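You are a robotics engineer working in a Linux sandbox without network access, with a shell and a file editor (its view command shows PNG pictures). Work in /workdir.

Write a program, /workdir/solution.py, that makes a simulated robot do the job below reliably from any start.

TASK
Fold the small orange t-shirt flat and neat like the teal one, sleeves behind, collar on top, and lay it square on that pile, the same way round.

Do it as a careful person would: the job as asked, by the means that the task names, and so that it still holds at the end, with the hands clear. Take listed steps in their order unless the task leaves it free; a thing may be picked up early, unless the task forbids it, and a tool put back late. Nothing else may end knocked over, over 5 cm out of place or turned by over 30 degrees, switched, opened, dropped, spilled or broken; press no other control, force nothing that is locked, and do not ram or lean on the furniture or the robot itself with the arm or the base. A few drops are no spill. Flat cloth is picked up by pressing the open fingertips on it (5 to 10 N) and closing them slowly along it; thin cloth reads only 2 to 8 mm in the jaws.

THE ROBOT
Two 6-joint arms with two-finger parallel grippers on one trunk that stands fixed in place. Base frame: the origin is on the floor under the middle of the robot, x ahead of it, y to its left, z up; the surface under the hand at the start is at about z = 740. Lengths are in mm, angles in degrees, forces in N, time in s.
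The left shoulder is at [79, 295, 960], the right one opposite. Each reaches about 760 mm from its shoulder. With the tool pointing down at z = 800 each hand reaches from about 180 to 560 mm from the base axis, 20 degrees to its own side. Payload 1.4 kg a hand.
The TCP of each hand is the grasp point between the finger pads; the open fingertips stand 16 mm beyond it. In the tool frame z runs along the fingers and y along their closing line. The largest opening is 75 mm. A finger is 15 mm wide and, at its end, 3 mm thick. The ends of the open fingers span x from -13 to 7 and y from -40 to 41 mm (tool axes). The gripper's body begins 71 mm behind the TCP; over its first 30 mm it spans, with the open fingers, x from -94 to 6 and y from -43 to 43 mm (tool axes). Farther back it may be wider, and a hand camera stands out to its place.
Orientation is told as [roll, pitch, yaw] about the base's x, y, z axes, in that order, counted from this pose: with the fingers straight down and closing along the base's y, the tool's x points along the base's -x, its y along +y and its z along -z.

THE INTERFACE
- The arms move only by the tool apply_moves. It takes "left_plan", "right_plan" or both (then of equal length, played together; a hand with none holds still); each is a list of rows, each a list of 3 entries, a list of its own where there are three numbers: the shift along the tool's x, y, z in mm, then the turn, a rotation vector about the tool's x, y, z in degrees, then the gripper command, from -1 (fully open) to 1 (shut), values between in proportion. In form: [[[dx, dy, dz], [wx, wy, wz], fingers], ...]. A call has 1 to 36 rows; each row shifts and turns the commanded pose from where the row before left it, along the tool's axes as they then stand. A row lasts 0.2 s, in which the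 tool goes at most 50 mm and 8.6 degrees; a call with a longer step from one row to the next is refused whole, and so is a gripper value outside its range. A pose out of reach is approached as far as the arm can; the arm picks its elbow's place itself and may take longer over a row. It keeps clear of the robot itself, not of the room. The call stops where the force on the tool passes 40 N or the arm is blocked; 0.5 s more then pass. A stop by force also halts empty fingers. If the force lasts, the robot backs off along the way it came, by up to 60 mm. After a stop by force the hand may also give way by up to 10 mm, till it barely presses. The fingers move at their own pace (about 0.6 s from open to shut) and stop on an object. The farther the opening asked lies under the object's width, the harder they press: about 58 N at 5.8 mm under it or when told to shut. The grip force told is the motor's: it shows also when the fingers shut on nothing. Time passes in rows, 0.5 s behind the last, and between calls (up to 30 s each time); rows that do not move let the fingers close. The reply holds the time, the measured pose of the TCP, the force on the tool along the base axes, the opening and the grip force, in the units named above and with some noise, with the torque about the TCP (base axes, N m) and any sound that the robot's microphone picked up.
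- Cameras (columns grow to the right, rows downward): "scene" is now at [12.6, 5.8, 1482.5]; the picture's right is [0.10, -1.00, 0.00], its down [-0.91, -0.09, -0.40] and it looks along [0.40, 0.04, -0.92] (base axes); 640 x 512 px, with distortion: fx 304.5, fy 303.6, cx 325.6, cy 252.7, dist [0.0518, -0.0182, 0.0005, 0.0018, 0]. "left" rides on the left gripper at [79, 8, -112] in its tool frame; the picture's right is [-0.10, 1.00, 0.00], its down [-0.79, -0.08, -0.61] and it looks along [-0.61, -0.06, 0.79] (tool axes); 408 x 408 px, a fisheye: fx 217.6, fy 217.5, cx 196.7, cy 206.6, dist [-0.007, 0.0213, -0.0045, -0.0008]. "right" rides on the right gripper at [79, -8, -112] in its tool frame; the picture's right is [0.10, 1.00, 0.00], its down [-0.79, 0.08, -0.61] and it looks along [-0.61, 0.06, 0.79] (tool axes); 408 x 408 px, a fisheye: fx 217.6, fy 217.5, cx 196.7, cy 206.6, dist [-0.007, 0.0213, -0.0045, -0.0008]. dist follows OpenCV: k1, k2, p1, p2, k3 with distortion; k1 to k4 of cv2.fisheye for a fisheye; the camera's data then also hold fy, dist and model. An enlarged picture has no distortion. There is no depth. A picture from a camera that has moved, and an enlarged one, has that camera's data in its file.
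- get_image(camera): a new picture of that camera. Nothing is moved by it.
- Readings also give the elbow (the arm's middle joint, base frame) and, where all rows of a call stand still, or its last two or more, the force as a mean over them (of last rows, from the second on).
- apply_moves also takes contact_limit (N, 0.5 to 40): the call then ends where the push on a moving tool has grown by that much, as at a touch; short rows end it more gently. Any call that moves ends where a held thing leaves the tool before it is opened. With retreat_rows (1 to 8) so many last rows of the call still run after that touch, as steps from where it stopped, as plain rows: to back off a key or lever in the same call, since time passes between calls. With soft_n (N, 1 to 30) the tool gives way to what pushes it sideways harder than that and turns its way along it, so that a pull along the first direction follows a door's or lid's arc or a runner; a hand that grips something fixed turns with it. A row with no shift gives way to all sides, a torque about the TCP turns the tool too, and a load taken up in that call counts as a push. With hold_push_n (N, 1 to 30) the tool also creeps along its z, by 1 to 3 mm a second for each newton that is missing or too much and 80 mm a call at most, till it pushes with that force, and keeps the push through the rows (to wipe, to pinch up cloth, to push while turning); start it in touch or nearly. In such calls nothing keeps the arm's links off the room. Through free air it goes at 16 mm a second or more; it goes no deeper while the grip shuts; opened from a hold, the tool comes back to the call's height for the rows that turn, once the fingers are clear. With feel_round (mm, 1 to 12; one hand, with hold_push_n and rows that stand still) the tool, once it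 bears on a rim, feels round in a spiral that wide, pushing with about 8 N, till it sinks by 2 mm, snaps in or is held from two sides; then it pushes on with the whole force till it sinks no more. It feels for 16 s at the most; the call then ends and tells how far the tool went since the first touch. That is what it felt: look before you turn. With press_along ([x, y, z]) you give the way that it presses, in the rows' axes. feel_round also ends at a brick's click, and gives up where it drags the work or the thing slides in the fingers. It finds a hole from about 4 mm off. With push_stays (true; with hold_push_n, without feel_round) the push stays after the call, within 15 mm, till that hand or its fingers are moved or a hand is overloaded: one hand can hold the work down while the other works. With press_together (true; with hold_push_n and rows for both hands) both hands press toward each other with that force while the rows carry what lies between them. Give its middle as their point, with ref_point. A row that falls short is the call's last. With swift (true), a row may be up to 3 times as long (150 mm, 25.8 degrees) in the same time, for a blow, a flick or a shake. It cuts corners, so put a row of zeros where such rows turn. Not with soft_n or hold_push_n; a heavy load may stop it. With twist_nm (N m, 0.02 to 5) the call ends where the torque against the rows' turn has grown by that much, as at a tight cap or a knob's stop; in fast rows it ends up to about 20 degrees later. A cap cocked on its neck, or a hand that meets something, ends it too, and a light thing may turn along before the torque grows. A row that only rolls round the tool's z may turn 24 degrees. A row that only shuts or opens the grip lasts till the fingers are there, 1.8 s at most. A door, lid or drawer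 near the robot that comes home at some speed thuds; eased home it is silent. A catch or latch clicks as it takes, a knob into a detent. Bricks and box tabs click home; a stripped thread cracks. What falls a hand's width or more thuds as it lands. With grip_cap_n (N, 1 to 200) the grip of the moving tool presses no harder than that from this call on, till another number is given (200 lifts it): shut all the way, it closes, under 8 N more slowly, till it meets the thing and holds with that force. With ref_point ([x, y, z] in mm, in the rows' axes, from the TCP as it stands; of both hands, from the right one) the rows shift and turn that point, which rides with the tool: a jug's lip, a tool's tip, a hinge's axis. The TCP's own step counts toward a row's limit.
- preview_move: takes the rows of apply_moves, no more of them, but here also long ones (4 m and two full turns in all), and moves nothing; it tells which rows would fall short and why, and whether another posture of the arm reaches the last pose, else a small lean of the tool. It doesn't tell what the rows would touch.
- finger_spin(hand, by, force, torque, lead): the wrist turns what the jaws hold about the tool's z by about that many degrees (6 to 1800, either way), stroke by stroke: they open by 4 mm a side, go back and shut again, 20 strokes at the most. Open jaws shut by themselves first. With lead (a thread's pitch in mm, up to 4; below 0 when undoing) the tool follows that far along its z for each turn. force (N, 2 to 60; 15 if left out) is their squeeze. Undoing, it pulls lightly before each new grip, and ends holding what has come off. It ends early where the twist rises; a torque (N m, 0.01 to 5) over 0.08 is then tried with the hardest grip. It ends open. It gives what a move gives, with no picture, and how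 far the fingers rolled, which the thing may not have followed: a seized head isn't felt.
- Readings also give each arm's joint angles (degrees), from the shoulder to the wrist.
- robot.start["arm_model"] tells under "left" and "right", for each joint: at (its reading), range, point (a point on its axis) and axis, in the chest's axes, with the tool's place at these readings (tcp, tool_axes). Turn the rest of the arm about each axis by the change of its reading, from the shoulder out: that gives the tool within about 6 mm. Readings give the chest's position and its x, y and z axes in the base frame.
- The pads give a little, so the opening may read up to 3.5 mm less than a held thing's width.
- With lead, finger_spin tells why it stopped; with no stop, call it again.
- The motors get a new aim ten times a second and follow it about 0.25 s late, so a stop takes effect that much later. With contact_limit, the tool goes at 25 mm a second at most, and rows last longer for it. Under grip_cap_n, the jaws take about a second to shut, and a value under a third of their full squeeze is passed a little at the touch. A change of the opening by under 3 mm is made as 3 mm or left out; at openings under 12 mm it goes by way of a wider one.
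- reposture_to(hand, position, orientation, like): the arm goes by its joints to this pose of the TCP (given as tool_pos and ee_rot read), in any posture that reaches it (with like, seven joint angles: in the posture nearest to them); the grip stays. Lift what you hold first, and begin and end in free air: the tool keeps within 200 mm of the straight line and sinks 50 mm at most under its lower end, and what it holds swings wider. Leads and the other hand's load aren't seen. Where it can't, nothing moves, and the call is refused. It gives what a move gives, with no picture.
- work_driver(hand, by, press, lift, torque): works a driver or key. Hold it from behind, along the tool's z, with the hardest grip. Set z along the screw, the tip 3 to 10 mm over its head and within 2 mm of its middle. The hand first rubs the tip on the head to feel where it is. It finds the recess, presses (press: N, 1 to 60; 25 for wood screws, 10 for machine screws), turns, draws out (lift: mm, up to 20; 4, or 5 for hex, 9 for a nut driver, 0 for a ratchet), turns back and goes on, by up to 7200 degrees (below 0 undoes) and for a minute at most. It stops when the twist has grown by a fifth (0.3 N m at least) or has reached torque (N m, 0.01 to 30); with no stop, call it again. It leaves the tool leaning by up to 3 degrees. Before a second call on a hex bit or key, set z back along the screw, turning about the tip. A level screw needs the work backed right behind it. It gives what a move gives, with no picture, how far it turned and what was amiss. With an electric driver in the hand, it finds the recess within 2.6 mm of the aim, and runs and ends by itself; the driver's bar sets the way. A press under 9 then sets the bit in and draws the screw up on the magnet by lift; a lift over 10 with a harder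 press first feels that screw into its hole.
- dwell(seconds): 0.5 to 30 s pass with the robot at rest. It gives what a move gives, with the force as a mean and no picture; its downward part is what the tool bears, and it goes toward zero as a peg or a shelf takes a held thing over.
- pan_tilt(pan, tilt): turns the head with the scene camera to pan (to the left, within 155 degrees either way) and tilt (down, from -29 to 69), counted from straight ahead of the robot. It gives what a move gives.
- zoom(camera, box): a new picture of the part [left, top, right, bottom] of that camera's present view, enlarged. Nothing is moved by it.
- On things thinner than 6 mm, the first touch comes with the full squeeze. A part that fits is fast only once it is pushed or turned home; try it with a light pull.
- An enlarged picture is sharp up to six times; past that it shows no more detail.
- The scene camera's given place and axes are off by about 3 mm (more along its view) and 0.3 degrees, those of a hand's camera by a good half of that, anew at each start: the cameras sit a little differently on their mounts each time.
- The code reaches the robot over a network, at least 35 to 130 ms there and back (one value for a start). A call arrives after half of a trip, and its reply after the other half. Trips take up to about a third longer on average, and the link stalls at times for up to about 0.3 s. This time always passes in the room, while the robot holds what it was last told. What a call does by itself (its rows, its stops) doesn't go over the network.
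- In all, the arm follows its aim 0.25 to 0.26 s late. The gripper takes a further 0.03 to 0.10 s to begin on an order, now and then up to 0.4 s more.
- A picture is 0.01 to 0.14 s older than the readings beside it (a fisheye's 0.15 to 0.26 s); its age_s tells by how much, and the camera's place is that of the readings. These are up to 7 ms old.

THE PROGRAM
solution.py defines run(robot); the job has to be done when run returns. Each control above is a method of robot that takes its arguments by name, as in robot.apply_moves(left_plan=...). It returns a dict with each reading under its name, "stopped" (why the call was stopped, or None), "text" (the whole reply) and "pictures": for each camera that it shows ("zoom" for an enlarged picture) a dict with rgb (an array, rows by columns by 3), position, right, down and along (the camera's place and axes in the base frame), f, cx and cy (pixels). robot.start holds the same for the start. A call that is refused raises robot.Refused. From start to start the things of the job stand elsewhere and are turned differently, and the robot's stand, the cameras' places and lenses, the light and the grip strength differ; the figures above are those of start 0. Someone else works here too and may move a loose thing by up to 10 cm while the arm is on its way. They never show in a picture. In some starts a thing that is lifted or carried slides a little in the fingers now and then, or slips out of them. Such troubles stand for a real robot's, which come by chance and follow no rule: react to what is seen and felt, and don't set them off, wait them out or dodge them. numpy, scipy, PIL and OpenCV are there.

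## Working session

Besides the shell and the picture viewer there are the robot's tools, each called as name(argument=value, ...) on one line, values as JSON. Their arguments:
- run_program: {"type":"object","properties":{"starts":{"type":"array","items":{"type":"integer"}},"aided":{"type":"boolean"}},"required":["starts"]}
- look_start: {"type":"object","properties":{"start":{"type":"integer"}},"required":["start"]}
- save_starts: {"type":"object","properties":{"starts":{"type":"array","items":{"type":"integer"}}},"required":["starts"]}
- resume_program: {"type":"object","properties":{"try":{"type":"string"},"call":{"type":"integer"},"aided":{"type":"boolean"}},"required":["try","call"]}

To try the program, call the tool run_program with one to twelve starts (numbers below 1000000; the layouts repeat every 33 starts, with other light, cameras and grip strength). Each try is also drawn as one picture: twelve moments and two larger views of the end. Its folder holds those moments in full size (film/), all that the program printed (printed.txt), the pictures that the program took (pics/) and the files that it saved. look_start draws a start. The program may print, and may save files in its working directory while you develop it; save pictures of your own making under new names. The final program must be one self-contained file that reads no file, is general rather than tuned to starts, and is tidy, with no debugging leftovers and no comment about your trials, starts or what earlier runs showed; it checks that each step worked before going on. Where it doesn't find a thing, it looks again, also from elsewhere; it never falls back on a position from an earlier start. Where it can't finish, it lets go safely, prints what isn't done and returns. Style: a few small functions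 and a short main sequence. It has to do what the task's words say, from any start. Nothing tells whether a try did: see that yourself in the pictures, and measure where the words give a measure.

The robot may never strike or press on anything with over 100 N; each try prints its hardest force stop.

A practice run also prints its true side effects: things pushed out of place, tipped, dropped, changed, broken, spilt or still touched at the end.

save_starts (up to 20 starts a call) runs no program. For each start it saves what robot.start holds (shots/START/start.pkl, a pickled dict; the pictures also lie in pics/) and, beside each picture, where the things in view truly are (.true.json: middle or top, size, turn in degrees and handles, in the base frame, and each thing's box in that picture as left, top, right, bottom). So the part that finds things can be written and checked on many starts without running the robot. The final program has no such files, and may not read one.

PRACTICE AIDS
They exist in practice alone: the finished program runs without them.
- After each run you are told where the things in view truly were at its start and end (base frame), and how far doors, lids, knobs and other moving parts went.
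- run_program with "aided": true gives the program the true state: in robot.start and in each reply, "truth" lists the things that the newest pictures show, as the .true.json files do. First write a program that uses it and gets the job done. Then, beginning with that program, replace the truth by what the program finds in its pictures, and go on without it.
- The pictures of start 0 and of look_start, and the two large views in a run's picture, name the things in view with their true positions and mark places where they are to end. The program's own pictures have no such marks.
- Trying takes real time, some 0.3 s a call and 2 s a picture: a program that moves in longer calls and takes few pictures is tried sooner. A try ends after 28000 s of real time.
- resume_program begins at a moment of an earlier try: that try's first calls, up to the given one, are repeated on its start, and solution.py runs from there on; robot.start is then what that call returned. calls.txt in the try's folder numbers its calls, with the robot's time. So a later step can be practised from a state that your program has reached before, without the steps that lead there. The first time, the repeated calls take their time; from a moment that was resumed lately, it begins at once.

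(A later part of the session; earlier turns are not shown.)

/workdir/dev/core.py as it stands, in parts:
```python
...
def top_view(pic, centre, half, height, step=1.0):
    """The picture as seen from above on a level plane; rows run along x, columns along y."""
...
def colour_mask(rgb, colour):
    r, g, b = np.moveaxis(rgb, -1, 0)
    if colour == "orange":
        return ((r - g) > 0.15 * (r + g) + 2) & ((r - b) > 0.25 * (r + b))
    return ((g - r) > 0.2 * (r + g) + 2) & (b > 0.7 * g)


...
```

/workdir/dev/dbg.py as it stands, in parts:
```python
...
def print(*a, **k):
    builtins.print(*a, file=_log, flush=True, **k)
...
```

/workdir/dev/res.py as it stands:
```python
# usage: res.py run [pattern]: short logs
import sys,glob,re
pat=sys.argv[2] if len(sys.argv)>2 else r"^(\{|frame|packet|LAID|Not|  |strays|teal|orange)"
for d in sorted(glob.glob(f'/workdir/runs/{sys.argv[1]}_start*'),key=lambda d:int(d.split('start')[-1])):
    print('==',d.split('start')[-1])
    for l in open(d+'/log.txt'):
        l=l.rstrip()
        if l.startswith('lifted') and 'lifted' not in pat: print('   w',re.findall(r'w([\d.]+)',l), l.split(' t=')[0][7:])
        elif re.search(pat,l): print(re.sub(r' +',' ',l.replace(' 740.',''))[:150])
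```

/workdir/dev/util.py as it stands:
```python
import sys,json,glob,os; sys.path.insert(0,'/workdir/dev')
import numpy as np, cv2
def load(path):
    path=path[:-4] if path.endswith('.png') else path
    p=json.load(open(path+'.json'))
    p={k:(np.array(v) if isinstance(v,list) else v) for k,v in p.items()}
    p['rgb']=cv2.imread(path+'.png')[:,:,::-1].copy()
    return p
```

```bash
cd /workdir/dev && python3 res.py 046 "^(teal|orange|push |beside|pushed|strays|LAID|Not|  st)" | grep -v "^   w" | sed 's/ t=[0-9/]*//; s/ w7[0-9.]*//' | cut -c1-140
```

```text
== 66
teal [ 447. -379. ] 24.0 [217. 188.] goal [ 448. -249.] 4
push 90.0 124 -43 53 -16 z [-0.04 0.08 -1. ] [-0.11 0.24 -0.97] [-0.04 0.26 -0.97]
beside | r [ 459 -537 747] e[-1 -1 4] F[-4 2 0]
pushed | r [ 415 -360 747] e[-1 -4 -3] F[ 1 -1 -2]
teal [ 420. -254. ] 4.4 [217. 183.] goal [ 448. -249.] 4
push 0 28 0 0 0 z [-0.17 -0.01 -0.98] [-0.17 -0.01 -0.98] [-0.17 -0.01 -0.98]
beside | r [ 261 -264 748] e[4 2 8] F[-1 1 2]
pushed | r [ 324 -260 756] e[-8 1 7] F[-3 0 2]
teal [ 473. -251. ] 3.1 [216. 182.] goal [ 448. -249.] 4
LAID [-9. 17.] -7.0 [243. 173.] [-134. -70.] [117. 114.]
orange [ 462. -234. ] -3.9 [243. 173.] goal [ 432. -367.] 17
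push 180 40 0 0 0 z [ 0.42 -0.03 -0.91] [ 0.26 -0.02 -0.97] [ 0.22 -0.02 -0.97]
beside | r [ 638 -247 751] e[-1 -1 6] F[-3 0 1]
pushed | r [ 558 -243 756] e[ 6 -3 4] F[ 0 -1 0]
orange [ 420. -221. ] -9.4 [244. 172.] goal [ 432. -367.] 17
push -90.0 146 16 -29 18 z [-0.04 -0.26 -0.97] [-0.04 -0.26 -0.97] [ 0.04 -0.26 -0.97]
beside | r [415 -74 749] e[1 2 6] F[-2 -2 0]
pushed | r [ 390 -273 746] e[-1 5 -3] F[1 2 0]
orange [ 422. -346. ] 1.3 [241. 178.] goal [ 432. -367.] 17
== 68
teal [ 428. -472. ] 30.8 [218. 191.] goal [ 428. -261.] 11
push 90.0 197 -90 59 -20 z [ 0.08 -0.13 -0.99] [-0.01 0.01 -1. ] [-0.05 0.25 -0.97]
beside | r [ 453 -631 748] e[-1 0 4] F[-1 -1 0]
pushed | r [ 409 -381 759] e[ 5 -12 9] F[ 1 -4 4]
teal [ 446. -280. ] 11.2 [218. 186.] goal [ 428. -261.] 11
LAID [-14. -1.] -6.2 [258. 238.] [-143. -107.] [118. 131.]
orange [ 433. -284. ] 5.0 [258. 237.] goal [ 417. -480.] 25
push 180 65 0 0 0 z [ 0.32 0.03 -0.95] [ 0.16 0.01 -0.99] [ 0.02 0. -1. ]
beside | r [ 613 -267 748] e[-2 1 4] F[1 0 0]
pushed | r [ 510 -276 756] e[6 2 5] F[ 2 -1 -1]
orange [ 376. -274. ] -1.2 [257. 238.] goal [ 417. -480.] 25
push -90.0 210 -2 -18 26 z [-0.01 -0.26 -0.97] [-0.01 -0.26 -0.97] [ 0.11 -0.24 -0.97]
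beside | r [360 -96 747] e[-1 4 5] F[-1 0 0]
pushed | r [ 342 -368 745] e[-5 4 -4] F[0 2 0]
orange [ 415. -449. ] 13.9 [247. 223.] goal [ 417. -480.] 25
push -90.0 30 -8 11 4 z [ 0.06 -0.25 -0.97] [ 0.06 -0.25 -0.97] [ 0.08 -0.25 -0.97]
beside | r [ 388 -283 745] e[2 2 3] F[-1 0 0]
pushed | r [ 385 -359 746] e[-4 4 -4] F[1 0 0]
orange [ 417. -460. ] 10.6 [248. 223.] goal [ 417. -480.] 25
== 71
teal [ 415. -565. ] 18.7 [219. 191.] goal [ 415. -269.] -1
push 90.0 293 -54 28 -20 z [ 0.11 -0.34 -0.93] [ 0.06 -0.18 -0.98] [ 0.01 0.26 -0.97]
beside | r [ 435 -716 750] e[-1 1 5] F[-2 0 0]
pushed | r [ 392 -377 747] e[-1 -6 -3] F[ 0 -2 -1]
teal [ 416. -292. ] -5.3 [218. 184.] goal [ 415. -269.] -1
LAID [-9. 4.] -4.3 [265. 179.] [-143. -82.] [127. 103.]
orange [ 408. -287. ] -9.7 [265. 179.] goal [ 405. -564.] 14
push -90.0 277 -16 -8 24 z [-0.04 -0.26 -0.97] [-0.04 -0.26 -0.97] [ 0.06 -0.25 -0.97]
beside | r [ 427 -138 748] e[4 5 6] F[ 0 -1 2]
pushed | r [ 369 -469 748] e[-1 2 -2] F[0 1 0]
orange [ 407. -579. ] 8.0 [256. 190.] goal [ 405. -564.] 14
== 72
teal [ 441. -292. ] -28.0 [222. 182.] goal [ 441. -254.] -13
push 90.0 35 20 -61 5 z [ 0.12 0.23 -0.97] [ 0.12 0.23 -0.97] [ 0.1 0.24 -0.97]
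beside | r [ 426 -454 743] e[ 0 -4 0] F[0 0 1]
pushed | r [ 451 -370 746] e[-3 -3 -5] F[ 1 -2 -1]
teal [ 448. -278. ] -24.5 [221. 182.] goal [ 441. -254.] -13
 stopped: None ['left hand out of reach, approached as far as the arm can: row 19 (row 19: the arm is stretched; short by 6.0 mm and 1.0 deg
Not done: the teal shirt is not in view
== 77
teal [ 334. -450. ] 18.7 [219. 191.] goal [ 400. -278.] -1
push 90.0 160 -96 60 -20 z [-0.08 0.25 -0.97] [-0.08 0.25 -0.97] [ 0.01 0.26 -0.97]
beside | r [ 324 -613 745] e[-2 -1 2] F[-2 2 0]
pushed | r [ 342 -384 746] e[-1 -4 -3] F[ 2 -2 -1]
teal [ 396. -282. ] -2.3 [219. 185.] goal [ 400. -278.] -1
LAID [ 3. -6.] 2.4 [247. 199.] [-119. -105.] [129. 92.]
orange [ 398. -289. ] 0.2 [247. 199.] goal [ 339. -455.] 21
push 180 89 0 0 0 z [ 0.16 0. -0.99] [-0.02 -0. -1. ] [-0.22 -0. -0.97]
beside | r [ 577 -286 752] e[0 2 7] F[-1 1 0]
pushed | r [ 449 -288 752] e[8 0 1] F[5 0 1]
orange [ 333. -287. ] -1.8 [246. 193.] goal [ 339. -455.] 21
push -90.0 167 -24 -6 21 z [-0.01 -0.26 -0.97] [-0.01 -0.26 -0.97] [ 0.09 -0.24 -0.97]
beside | r [ 333 -131 745] e[1 4 4] F[0 0 0]
pushed | r [ 294 -357 746] e[-1 2 -2] F[ 1 1 -1]
orange [ 335. -465. ] 17.8 [244. 185.] goal [ 339. -455.] 21
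== 79
teal [ 308. -461. ] 4.2 [222. 191.] goal [ 455. -245.] -5
push 90.0 217 -130 61 -9 z [-0.02 0.26 -0.97] [-0.02 0.26 -0.97] [ 0.02 0.26 -0.97]
beside | r [ 257 -620 747] e[-2 -5 5] F[0 0 1]
pushed | r [ 367 -346 746] e[-3 -4 -3] F[ 1 -1 0]
teal [ 412. -248. ] 2.7 [222. 186.] goal [ 455. -245.] -5
push 0 43 0 0 0 z [-0.17 -0.01 -0.98] [-0.17 -0.01 -0.98] [-0.17 -0.01 -0.98]
beside | r [ 249 -256 748] e[3 0 8] F[ 0 -1 6]
pushed | r [ 324 -252 756] e[-13 -1 7] F[-2 0 1]
teal [ 474. -236. ] 4.9 [222. 186.] goal [ 455. -245.] -5
LAID [ -1. -10.] 2.6 [228. 205.] [-114. -111.] [110. 92.]
orange [ 473. -246. ] 7.5 [228. 205.] goal [ 308. -472.] 7
push 180 192 0 0 0 z [ 0.42 0.06 -0.91] [ 0.26 0.03 -0.97] [-0.26 -0.03 -0.97]
beside | r [ 639 -222 749] e[-2 1 4] F[-4 0 1]
pushed | r [ 423 -250 760] e[19 5 10] F[5 2 6]
orange [ 286. -284. ] 14.3 [219. 207.] goal [ 308. -472.] 7
push -90.0 188 -16 15 -8 z [ 0.06 -0.25 -0.97] [ 0.06 -0.25 -0.97] [ 0.03 -0.26 -0.97]
beside | r [ 259 -124 745] e[-3 3 4] F[0 0 1]
pushed | r [ 304 -356 747] e[-3 3 -2] F[ 0 2 -1]
orange [ 329. -480. ] 22.0 [216. 213.] goal [ 308. -472.] 7
== 80
teal [ 438. -488. ] -22.6 [220. 185.] goal [ 438. -255.] -8
push 180 61 0 0 0 z [ 0.39 -0.16 -0.91] [ 0.24 -0.1 -0.97] [ 0.14 -0.06 -0.99]
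beside | r [ 590 -552 750] e[0 0 5] F[-4 3 1]
pushed | r [ 495 -511 758] e[ 4 -1 6] F[-3 2 0]
teal [ 380. -458. ] -24.7 [220. 185.] goal [ 438. -255.] -8
push 90.0 211 0 -13 17 z [ 0.11 0.24 -0.97] [ 0.11 0.24 -0.97] [ 0.03 0.26 -0.97]
beside | r [ 328 -601 748] e[-2 -4 6] F[-1 1 0]
pushed | r [ 433 -360 748] e[-5 -4 -3] F[-1 -1 0]
teal [ 444. -266. ] -11.3 [218. 182.] goal [ 438. -255.] -8
teal [ 444. -267. ] -11.3 [218. 182.] goal [ 438. -255.] -8
LAID [-13. 3.] -0.7 [258. 229.] [-143. -111.] [116. 117.]
orange [ 431. -261. ] -12.0 [258. 229.] goal [ 427. -481.] -23
push -90.0 210 75 -32 -11 z [-0.05 -0.25 -0.97] [-0.05 -0.25 -0.97] [-0.1 -0.24 -0.97]
beside | r [436 -86 750] e[1 3 6] F[-3 -2 0]
pushed | r [ 458 -352 750] e[ 0 7 -1] F[2 1 0]
orange [ 389. -428. ] -22.8 [262. 226.] goal [ 427. -481.] -23
push -90.0 34 20 -65 -1 z [-0.1 -0.24 -0.97] [-0.1 -0.24 -0.97] [-0.1 -0.24 -0.97]
strays 159 | r [ 392 -246 845] e[-2 1 3] F[ 1 1 -1]
orange [ 389. -428. ] -22.8 [262. 226.] goal [ 427. -481.] -23
push -90.0 34 20 -65 -1 z [-0.1 -0.24 -0.97] [-0.1 -0.24 -0.97] [-0.1 -0.24 -0.97]
strays 164 | r [ 392 -246 845] e[-2 2 3] F[-1 -1 0]
orange [ 389. -428. ] -22.8 [262. 226.] goal [ 427. -481.] -23
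push -90.0 34 20 -65 -1 z [-0.1 -0.24 -0.97] [-0.1 -0.24 -0.97] [-0.1 -0.24 -0.97]
strays 159 | r [ 391 -248 846] e[-2 0 4] F[-2 -1 0]
orange [ 389. -428. ] -22.8 [262. 226.] goal [ 427. -481.] -23
push -90.0 34 20 -65 -1 z [-0.1 -0.24 -0.97] [-0.1 -0.24 -0.97] [-0.1 -0.24 -0.97]
strays 157 | r [ 393 -247 846] e[-1 1 4] F[-2 0 1]
orange [ 389. -428. ] -22.9 [262. 226.] goal [ 427. -481.] -23
push -90.0 34 20 -66 0 z [-0.1 -0.24 -0.97] [-0.1 -0.24 -0.97] [-0.1 -0.24 -0.97]
strays 153 | r [ 394 -247 846] e[0 1 4] F[-3 -2 -1]
orange [ 389. -428. ] -22.9 [262. 226.] goal [ 427. -481.] -23
push -90.0 34 20 -66 0 z [-0.1 -0.24 -0.97] [-0.1 -0.24 -0.97] [-0.1 -0.24 -0.97]
strays 150 | r [ 392 -246 846] e[-1 2 4] F[-1 0 -1]
Not done: the pile could not be pushed into place
== 84
teal [ 352. -297. ] -12.9 [221. 184.] goal [ 400. -278.] -5
push 90.0 28 -17 42 2 z [ 0.06 0.25 -0.97] [ 0.06 0.25 -0.97] [ 0.05 0.25 -0.97]
beside | r [ 279 -435 743] e[ 1 -5 2] F[-1 0 2]
pushed | r [ 315 -367 749] e[ 1 -4 0] F[-1 0 1]
teal [ 360. -285. ] -12.0 [221. 184.] goal [ 400. -278.] -5
push 0 38 0 0 0 z [-0.17 0.04 -0.98] [-0.17 0.04 -0.98] [-0.17 0.04 -0.98]
beside | r [ 204 -253 743] e[ 5 -3 3] F[0 1 8]
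pushed | r [ 273 -266 752] e[-8 2 3] F[-3 0 2]
teal [ 422. -295. ] -11.1 [221. 184.] goal [ 400. -278.] -5
LAID [ -3. -10.] 1.2 [254. 197.] [-129. -109.] [123. 88.]
orange [ 417. -305. ] -9.9 [254. 197.] goal [ 346. -306.] -12
push 180 69 0 0 0 z [ 0.25 -0.04 -0.97] [ 0.09 -0.01 -1. ] [-0.05 0.01 -1. ]
strays 12 | r [ 597 -337 849] e[ 0 -1 4] F[2 0 0]
beside | r [ 594 -336 746] e[-3 0 1] F[-5 0 0]
pushed | r [ 489 -318 749] e[ 7 -2 -2] F[4 0 0]
orange [ 362. -301. ] -6.9 [249. 192.] goal [ 346. -306.] -12
== 87
teal [ 438. -336. ] 31.1 [219. 189.] goal [ 438. -255.] 11
push 90.0 73 -43 60 -10 z [-0.08 0.13 -0.99] [-0.13 0.22 -0.97] [-0.09 0.24 -0.97]
beside | r [ 463 -495 748] e[-2 -1 5] F[-5 4 1]
pushed | r [ 422 -373 745] e[-3 -4 -5] F[ 3 -1 -1]
teal [ 439. -271. ] 23.7 [219. 187.] goal [ 438. -255.] 11
LAID [-9. 15.] -8.3 [234. 187.] [-129. -82.] [111. 121.]
orange [ 425. -261. ] 15.4 [234. 188.] goal [ 423. -328.] 23
push -90.0 62 -28 24 7 z [ 0.07 -0.25 -0.97] [ 0.07 -0.25 -0.97] [ 0.1 -0.24 -0.97]
beside | r [ 408 -108 748] e[0 4 5] F[0 0 0]
pushed | r [ 397 -221 746] e[-4 5 -4] F[ 1 2 -1]
orange [ 438. -300. ] 17.1 [233. 188.] goal [ 423. -328.] 23
push 180 23 0 0 0 z [ 0.28 0.09 -0.96] [ 0.08 0.03 -1. ] [ 0.15 0.05 -0.99]
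beside | r [ 600 -249 750] e[-2 1 5] F[-1 0 1]
pushed | r [ 541 -266 752] e[5 4 0] F[3 2 0]
orange [ 404. -301. ] 12.9 [234. 187.] goal [ 423. -328.] 23
push -90.0 30 14 -60 3 z [ 0.06 -0.25 -0.97] [ 0.06 -0.25 -0.97] [ 0.07 -0.25 -0.97]
beside | r [ 311 -167 744] e[-2 3 3] F[0 0 2]
pushed | r [ 335 -243 747] e[-4 3 -2] F[0 2 0]
orange [ 408. -311. ] 15.7 [233. 188.] goal [ 423. -328.] 23
== 90
teal [ 422. -555. ] -5.2 [218. 188.] goal [ 455. -245.] -5
push 90.0 312 -7 2 0 z [-0.02 -0.26 -0.97] [-0.01 -0.09 -1. ] [ 0.02 0.26 -0.97]
beside | r [ 405 -702 747] e[-1 2 3] F[-1 1 0]
pushed | r [ 444 -352 745] e[-2 -5 -6] F[ 2 -1 0]
teal [ 447. -253. ] -6.3 [218. 182.] goal [ 455. -245.] -5
LAID [-16. 1.] 2.1 [239. 190.] [-138. -96.] [105. 96.]
orange [ 432. -250. ] -4.1 [239. 190.] goal [ 406. -552.] -3
push -90.0 303 -8 2 1 z [-0.02 -0.26 -0.97] [-0.02 -0.26 -0.97] [-0.01 -0.26 -0.97]
beside | r [447 -96 749] e[2 5 6] F[-3 -2 1]
pushed | r [ 412 -443 747] e[ 0 6 -4] F[ 1 0 -1]
orange [ 398. -538. ] -0.8 [242. 191.] goal [ 406. -552.] -3
== 91
teal [ 557. -473. ] 18.8 [221. 194.] goal [ 480. -220.] -1
push 90.0 262 45 -5 -20 z [ 0.24 -0.69 -0.68] [ 0.19 -0.57 -0.8 ] [ 0.01 0.26 -0.97]
 stopped: stopped in row 3 (right hand): the force on the tool passed its limit at 40 N (the readings are from after the stop); th []
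teal [ 557. -473. ] 18.8 [221. 194.] goal [ 480. -220.] -1
push 90.0 261 45 -5 -20 z [ 0.24 -0.69 -0.68] [ 0.19 -0.57 -0.8 ] [ 0.01 0.26 -0.97]
beside | r [ 618 -617 768] e[ 7 -2 22] F[1 0 1]
pushed | r [ 482 -336 755] e[ 7 -9 4] F[ 2 -2 2]
teal [ 502. -222. ] -5.9 [221. 184.] goal [ 480. -220.] -1
LAID [-8. 5.] -1.9 [287. 234.] [-151. -108.] [138. 126.]
orange [ 494. -216. ] -7.9 [287. 234.] goal [ 548. -470.] 17
push -90.0 258 40 -33 25 z [ 0.01 0.05 -1. ] [-0.02 -0.12 -0.99] [ 0.08 -0.25 -0.97]
beside | r [482 -42 746] e[-3 -1 2] F[-4 -3 0]
pushed | r [ 486 -353 748] e[ 0 7 -3] F[ 2 1 -1]
orange [ 533. -421. ] 7.4 [269. 245.] goal [ 548. -470.] 17
push -90.0 51 7 -37 6 z [ 0.03 -0.26 -0.97] [ 0.03 -0.26 -0.97] [ 0.06 -0.25 -0.97]
beside | r [ 480 -248 748] e[6 2 5] F[0 0 2]
pushed | r [ 482 -348 747] e[-1 3 -4] F[2 1 0]
orange [ 533. -421. ] 7.6 [269. 245.] goal [ 548. -470.] 17
push -90.0 51 7 -36 6 z [ 0.03 -0.26 -0.97] [ 0.03 -0.26 -0.97] [ 0.06 -0.25 -0.97]
beside | r [ 478 -248 749] e[4 2 6] F[-1 0 0]
pushed | r [ 482 -350 747] e[-1 1 -4] F[2 2 0]
orange [ 533. -421. ] 7.6 [269. 246.] goal [ 548. -470.] 17
push -90.0 51 7 -36 6 z [ 0.03 -0.26 -0.97] [ 0.03 -0.26 -0.97] [ 0.06 -0.25 -0.97]
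beside | r [ 475 -249 748] e[2 1 5] F[0 0 1]
pushed | r [ 483 -346 747] e[ 0 5 -4] F[2 2 2]
orange [ 533. -421. ] 7.4 [269. 246.] goal [ 548. -470.] 17
push -90.0 51 7 -37 6 z [ 0.03 -0.26 -0.97] [ 0.03 -0.26 -0.97] [ 0.06 -0.25 -0.97]
beside | r [ 475 -248 748] e[2 1 5] F[0 1 0]
pushed | r [ 482 -350 748] e[-1 1 -4] F[ 2 1 -1]
orange [ 533. -421. ] 7.6 [269. 245.] goal [ 548. -470.] 17
push -90.0 51 7 -36 6 z [ 0.03 -0.26 -0.97] [ 0.03 -0.26 -0.97] [ 0.06 -0.25 -0.97]
beside | r [ 476 -250 749] e[3 0 6] F[0 0 0]
pushed | r [ 481 -351 747] e[-2 0 -4] F[0 0 0]
orange [ 533. -421. ] 7.4 [269. 247.] goal [ 548. -470.] 17
push -90.0 51 8 -37 6 z [ 0.03 -0.26 -0.97] [ 0.03 -0.26 -0.97] [ 0.06 -0.25 -0.97]
beside | r [ 475 -249 750] e[2 1 7] F[-1 -1 1]
pushed | r [ 481 -349 748] e[-2 2 -4] F[0 2 2]
Not done: the pile could not be pushed into place
== 98
Not done: the second side is not folded over
```

```bash
cd /workdir && grep -H "^strays" runs/04[0-6]*/log.txt | awk '{print $1,$2}' | awk '$2>25' | head -30; cat runs/046_start80/printed.txt | head -20; cd dev; python3 - <<'E'
from util import *
from core import *
fs=sorted(glob.glob('/workdir/runs/046_start80/pics/*_scene.png'))
print([f.split('/')[-1] for f in fs[-6:]])
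ims=[]
for f in fs[-3:-1]:
    p=load(f); v=top_view(p,(389,-428),400,60,2.0); m=colour_mask(v,'orange')
    im=np.clip(v,0,255).astype(np.uint8)[...,::-1].copy(); im2=im.copy(); im2[m]=(255,0,255); ims+= [im[::-1,::-1],im2[::-1,::-1]]
cv2.imwrite('a.png',np.hstack(ims))
E
```

```text
runs/043_start39/log.txt:strays 30
runs/046_start80/log.txt:strays 159
runs/046_start80/log.txt:strays 164
runs/046_start80/log.txt:strays 159
runs/046_start80/log.txt:strays 157
runs/046_start80/log.txt:strays 153
runs/046_start80/log.txt:strays 150
['248_scene.png', '251_scene.png', '254_scene.png', '257_scene.png', '260_scene.png', '263_scene.png']
```

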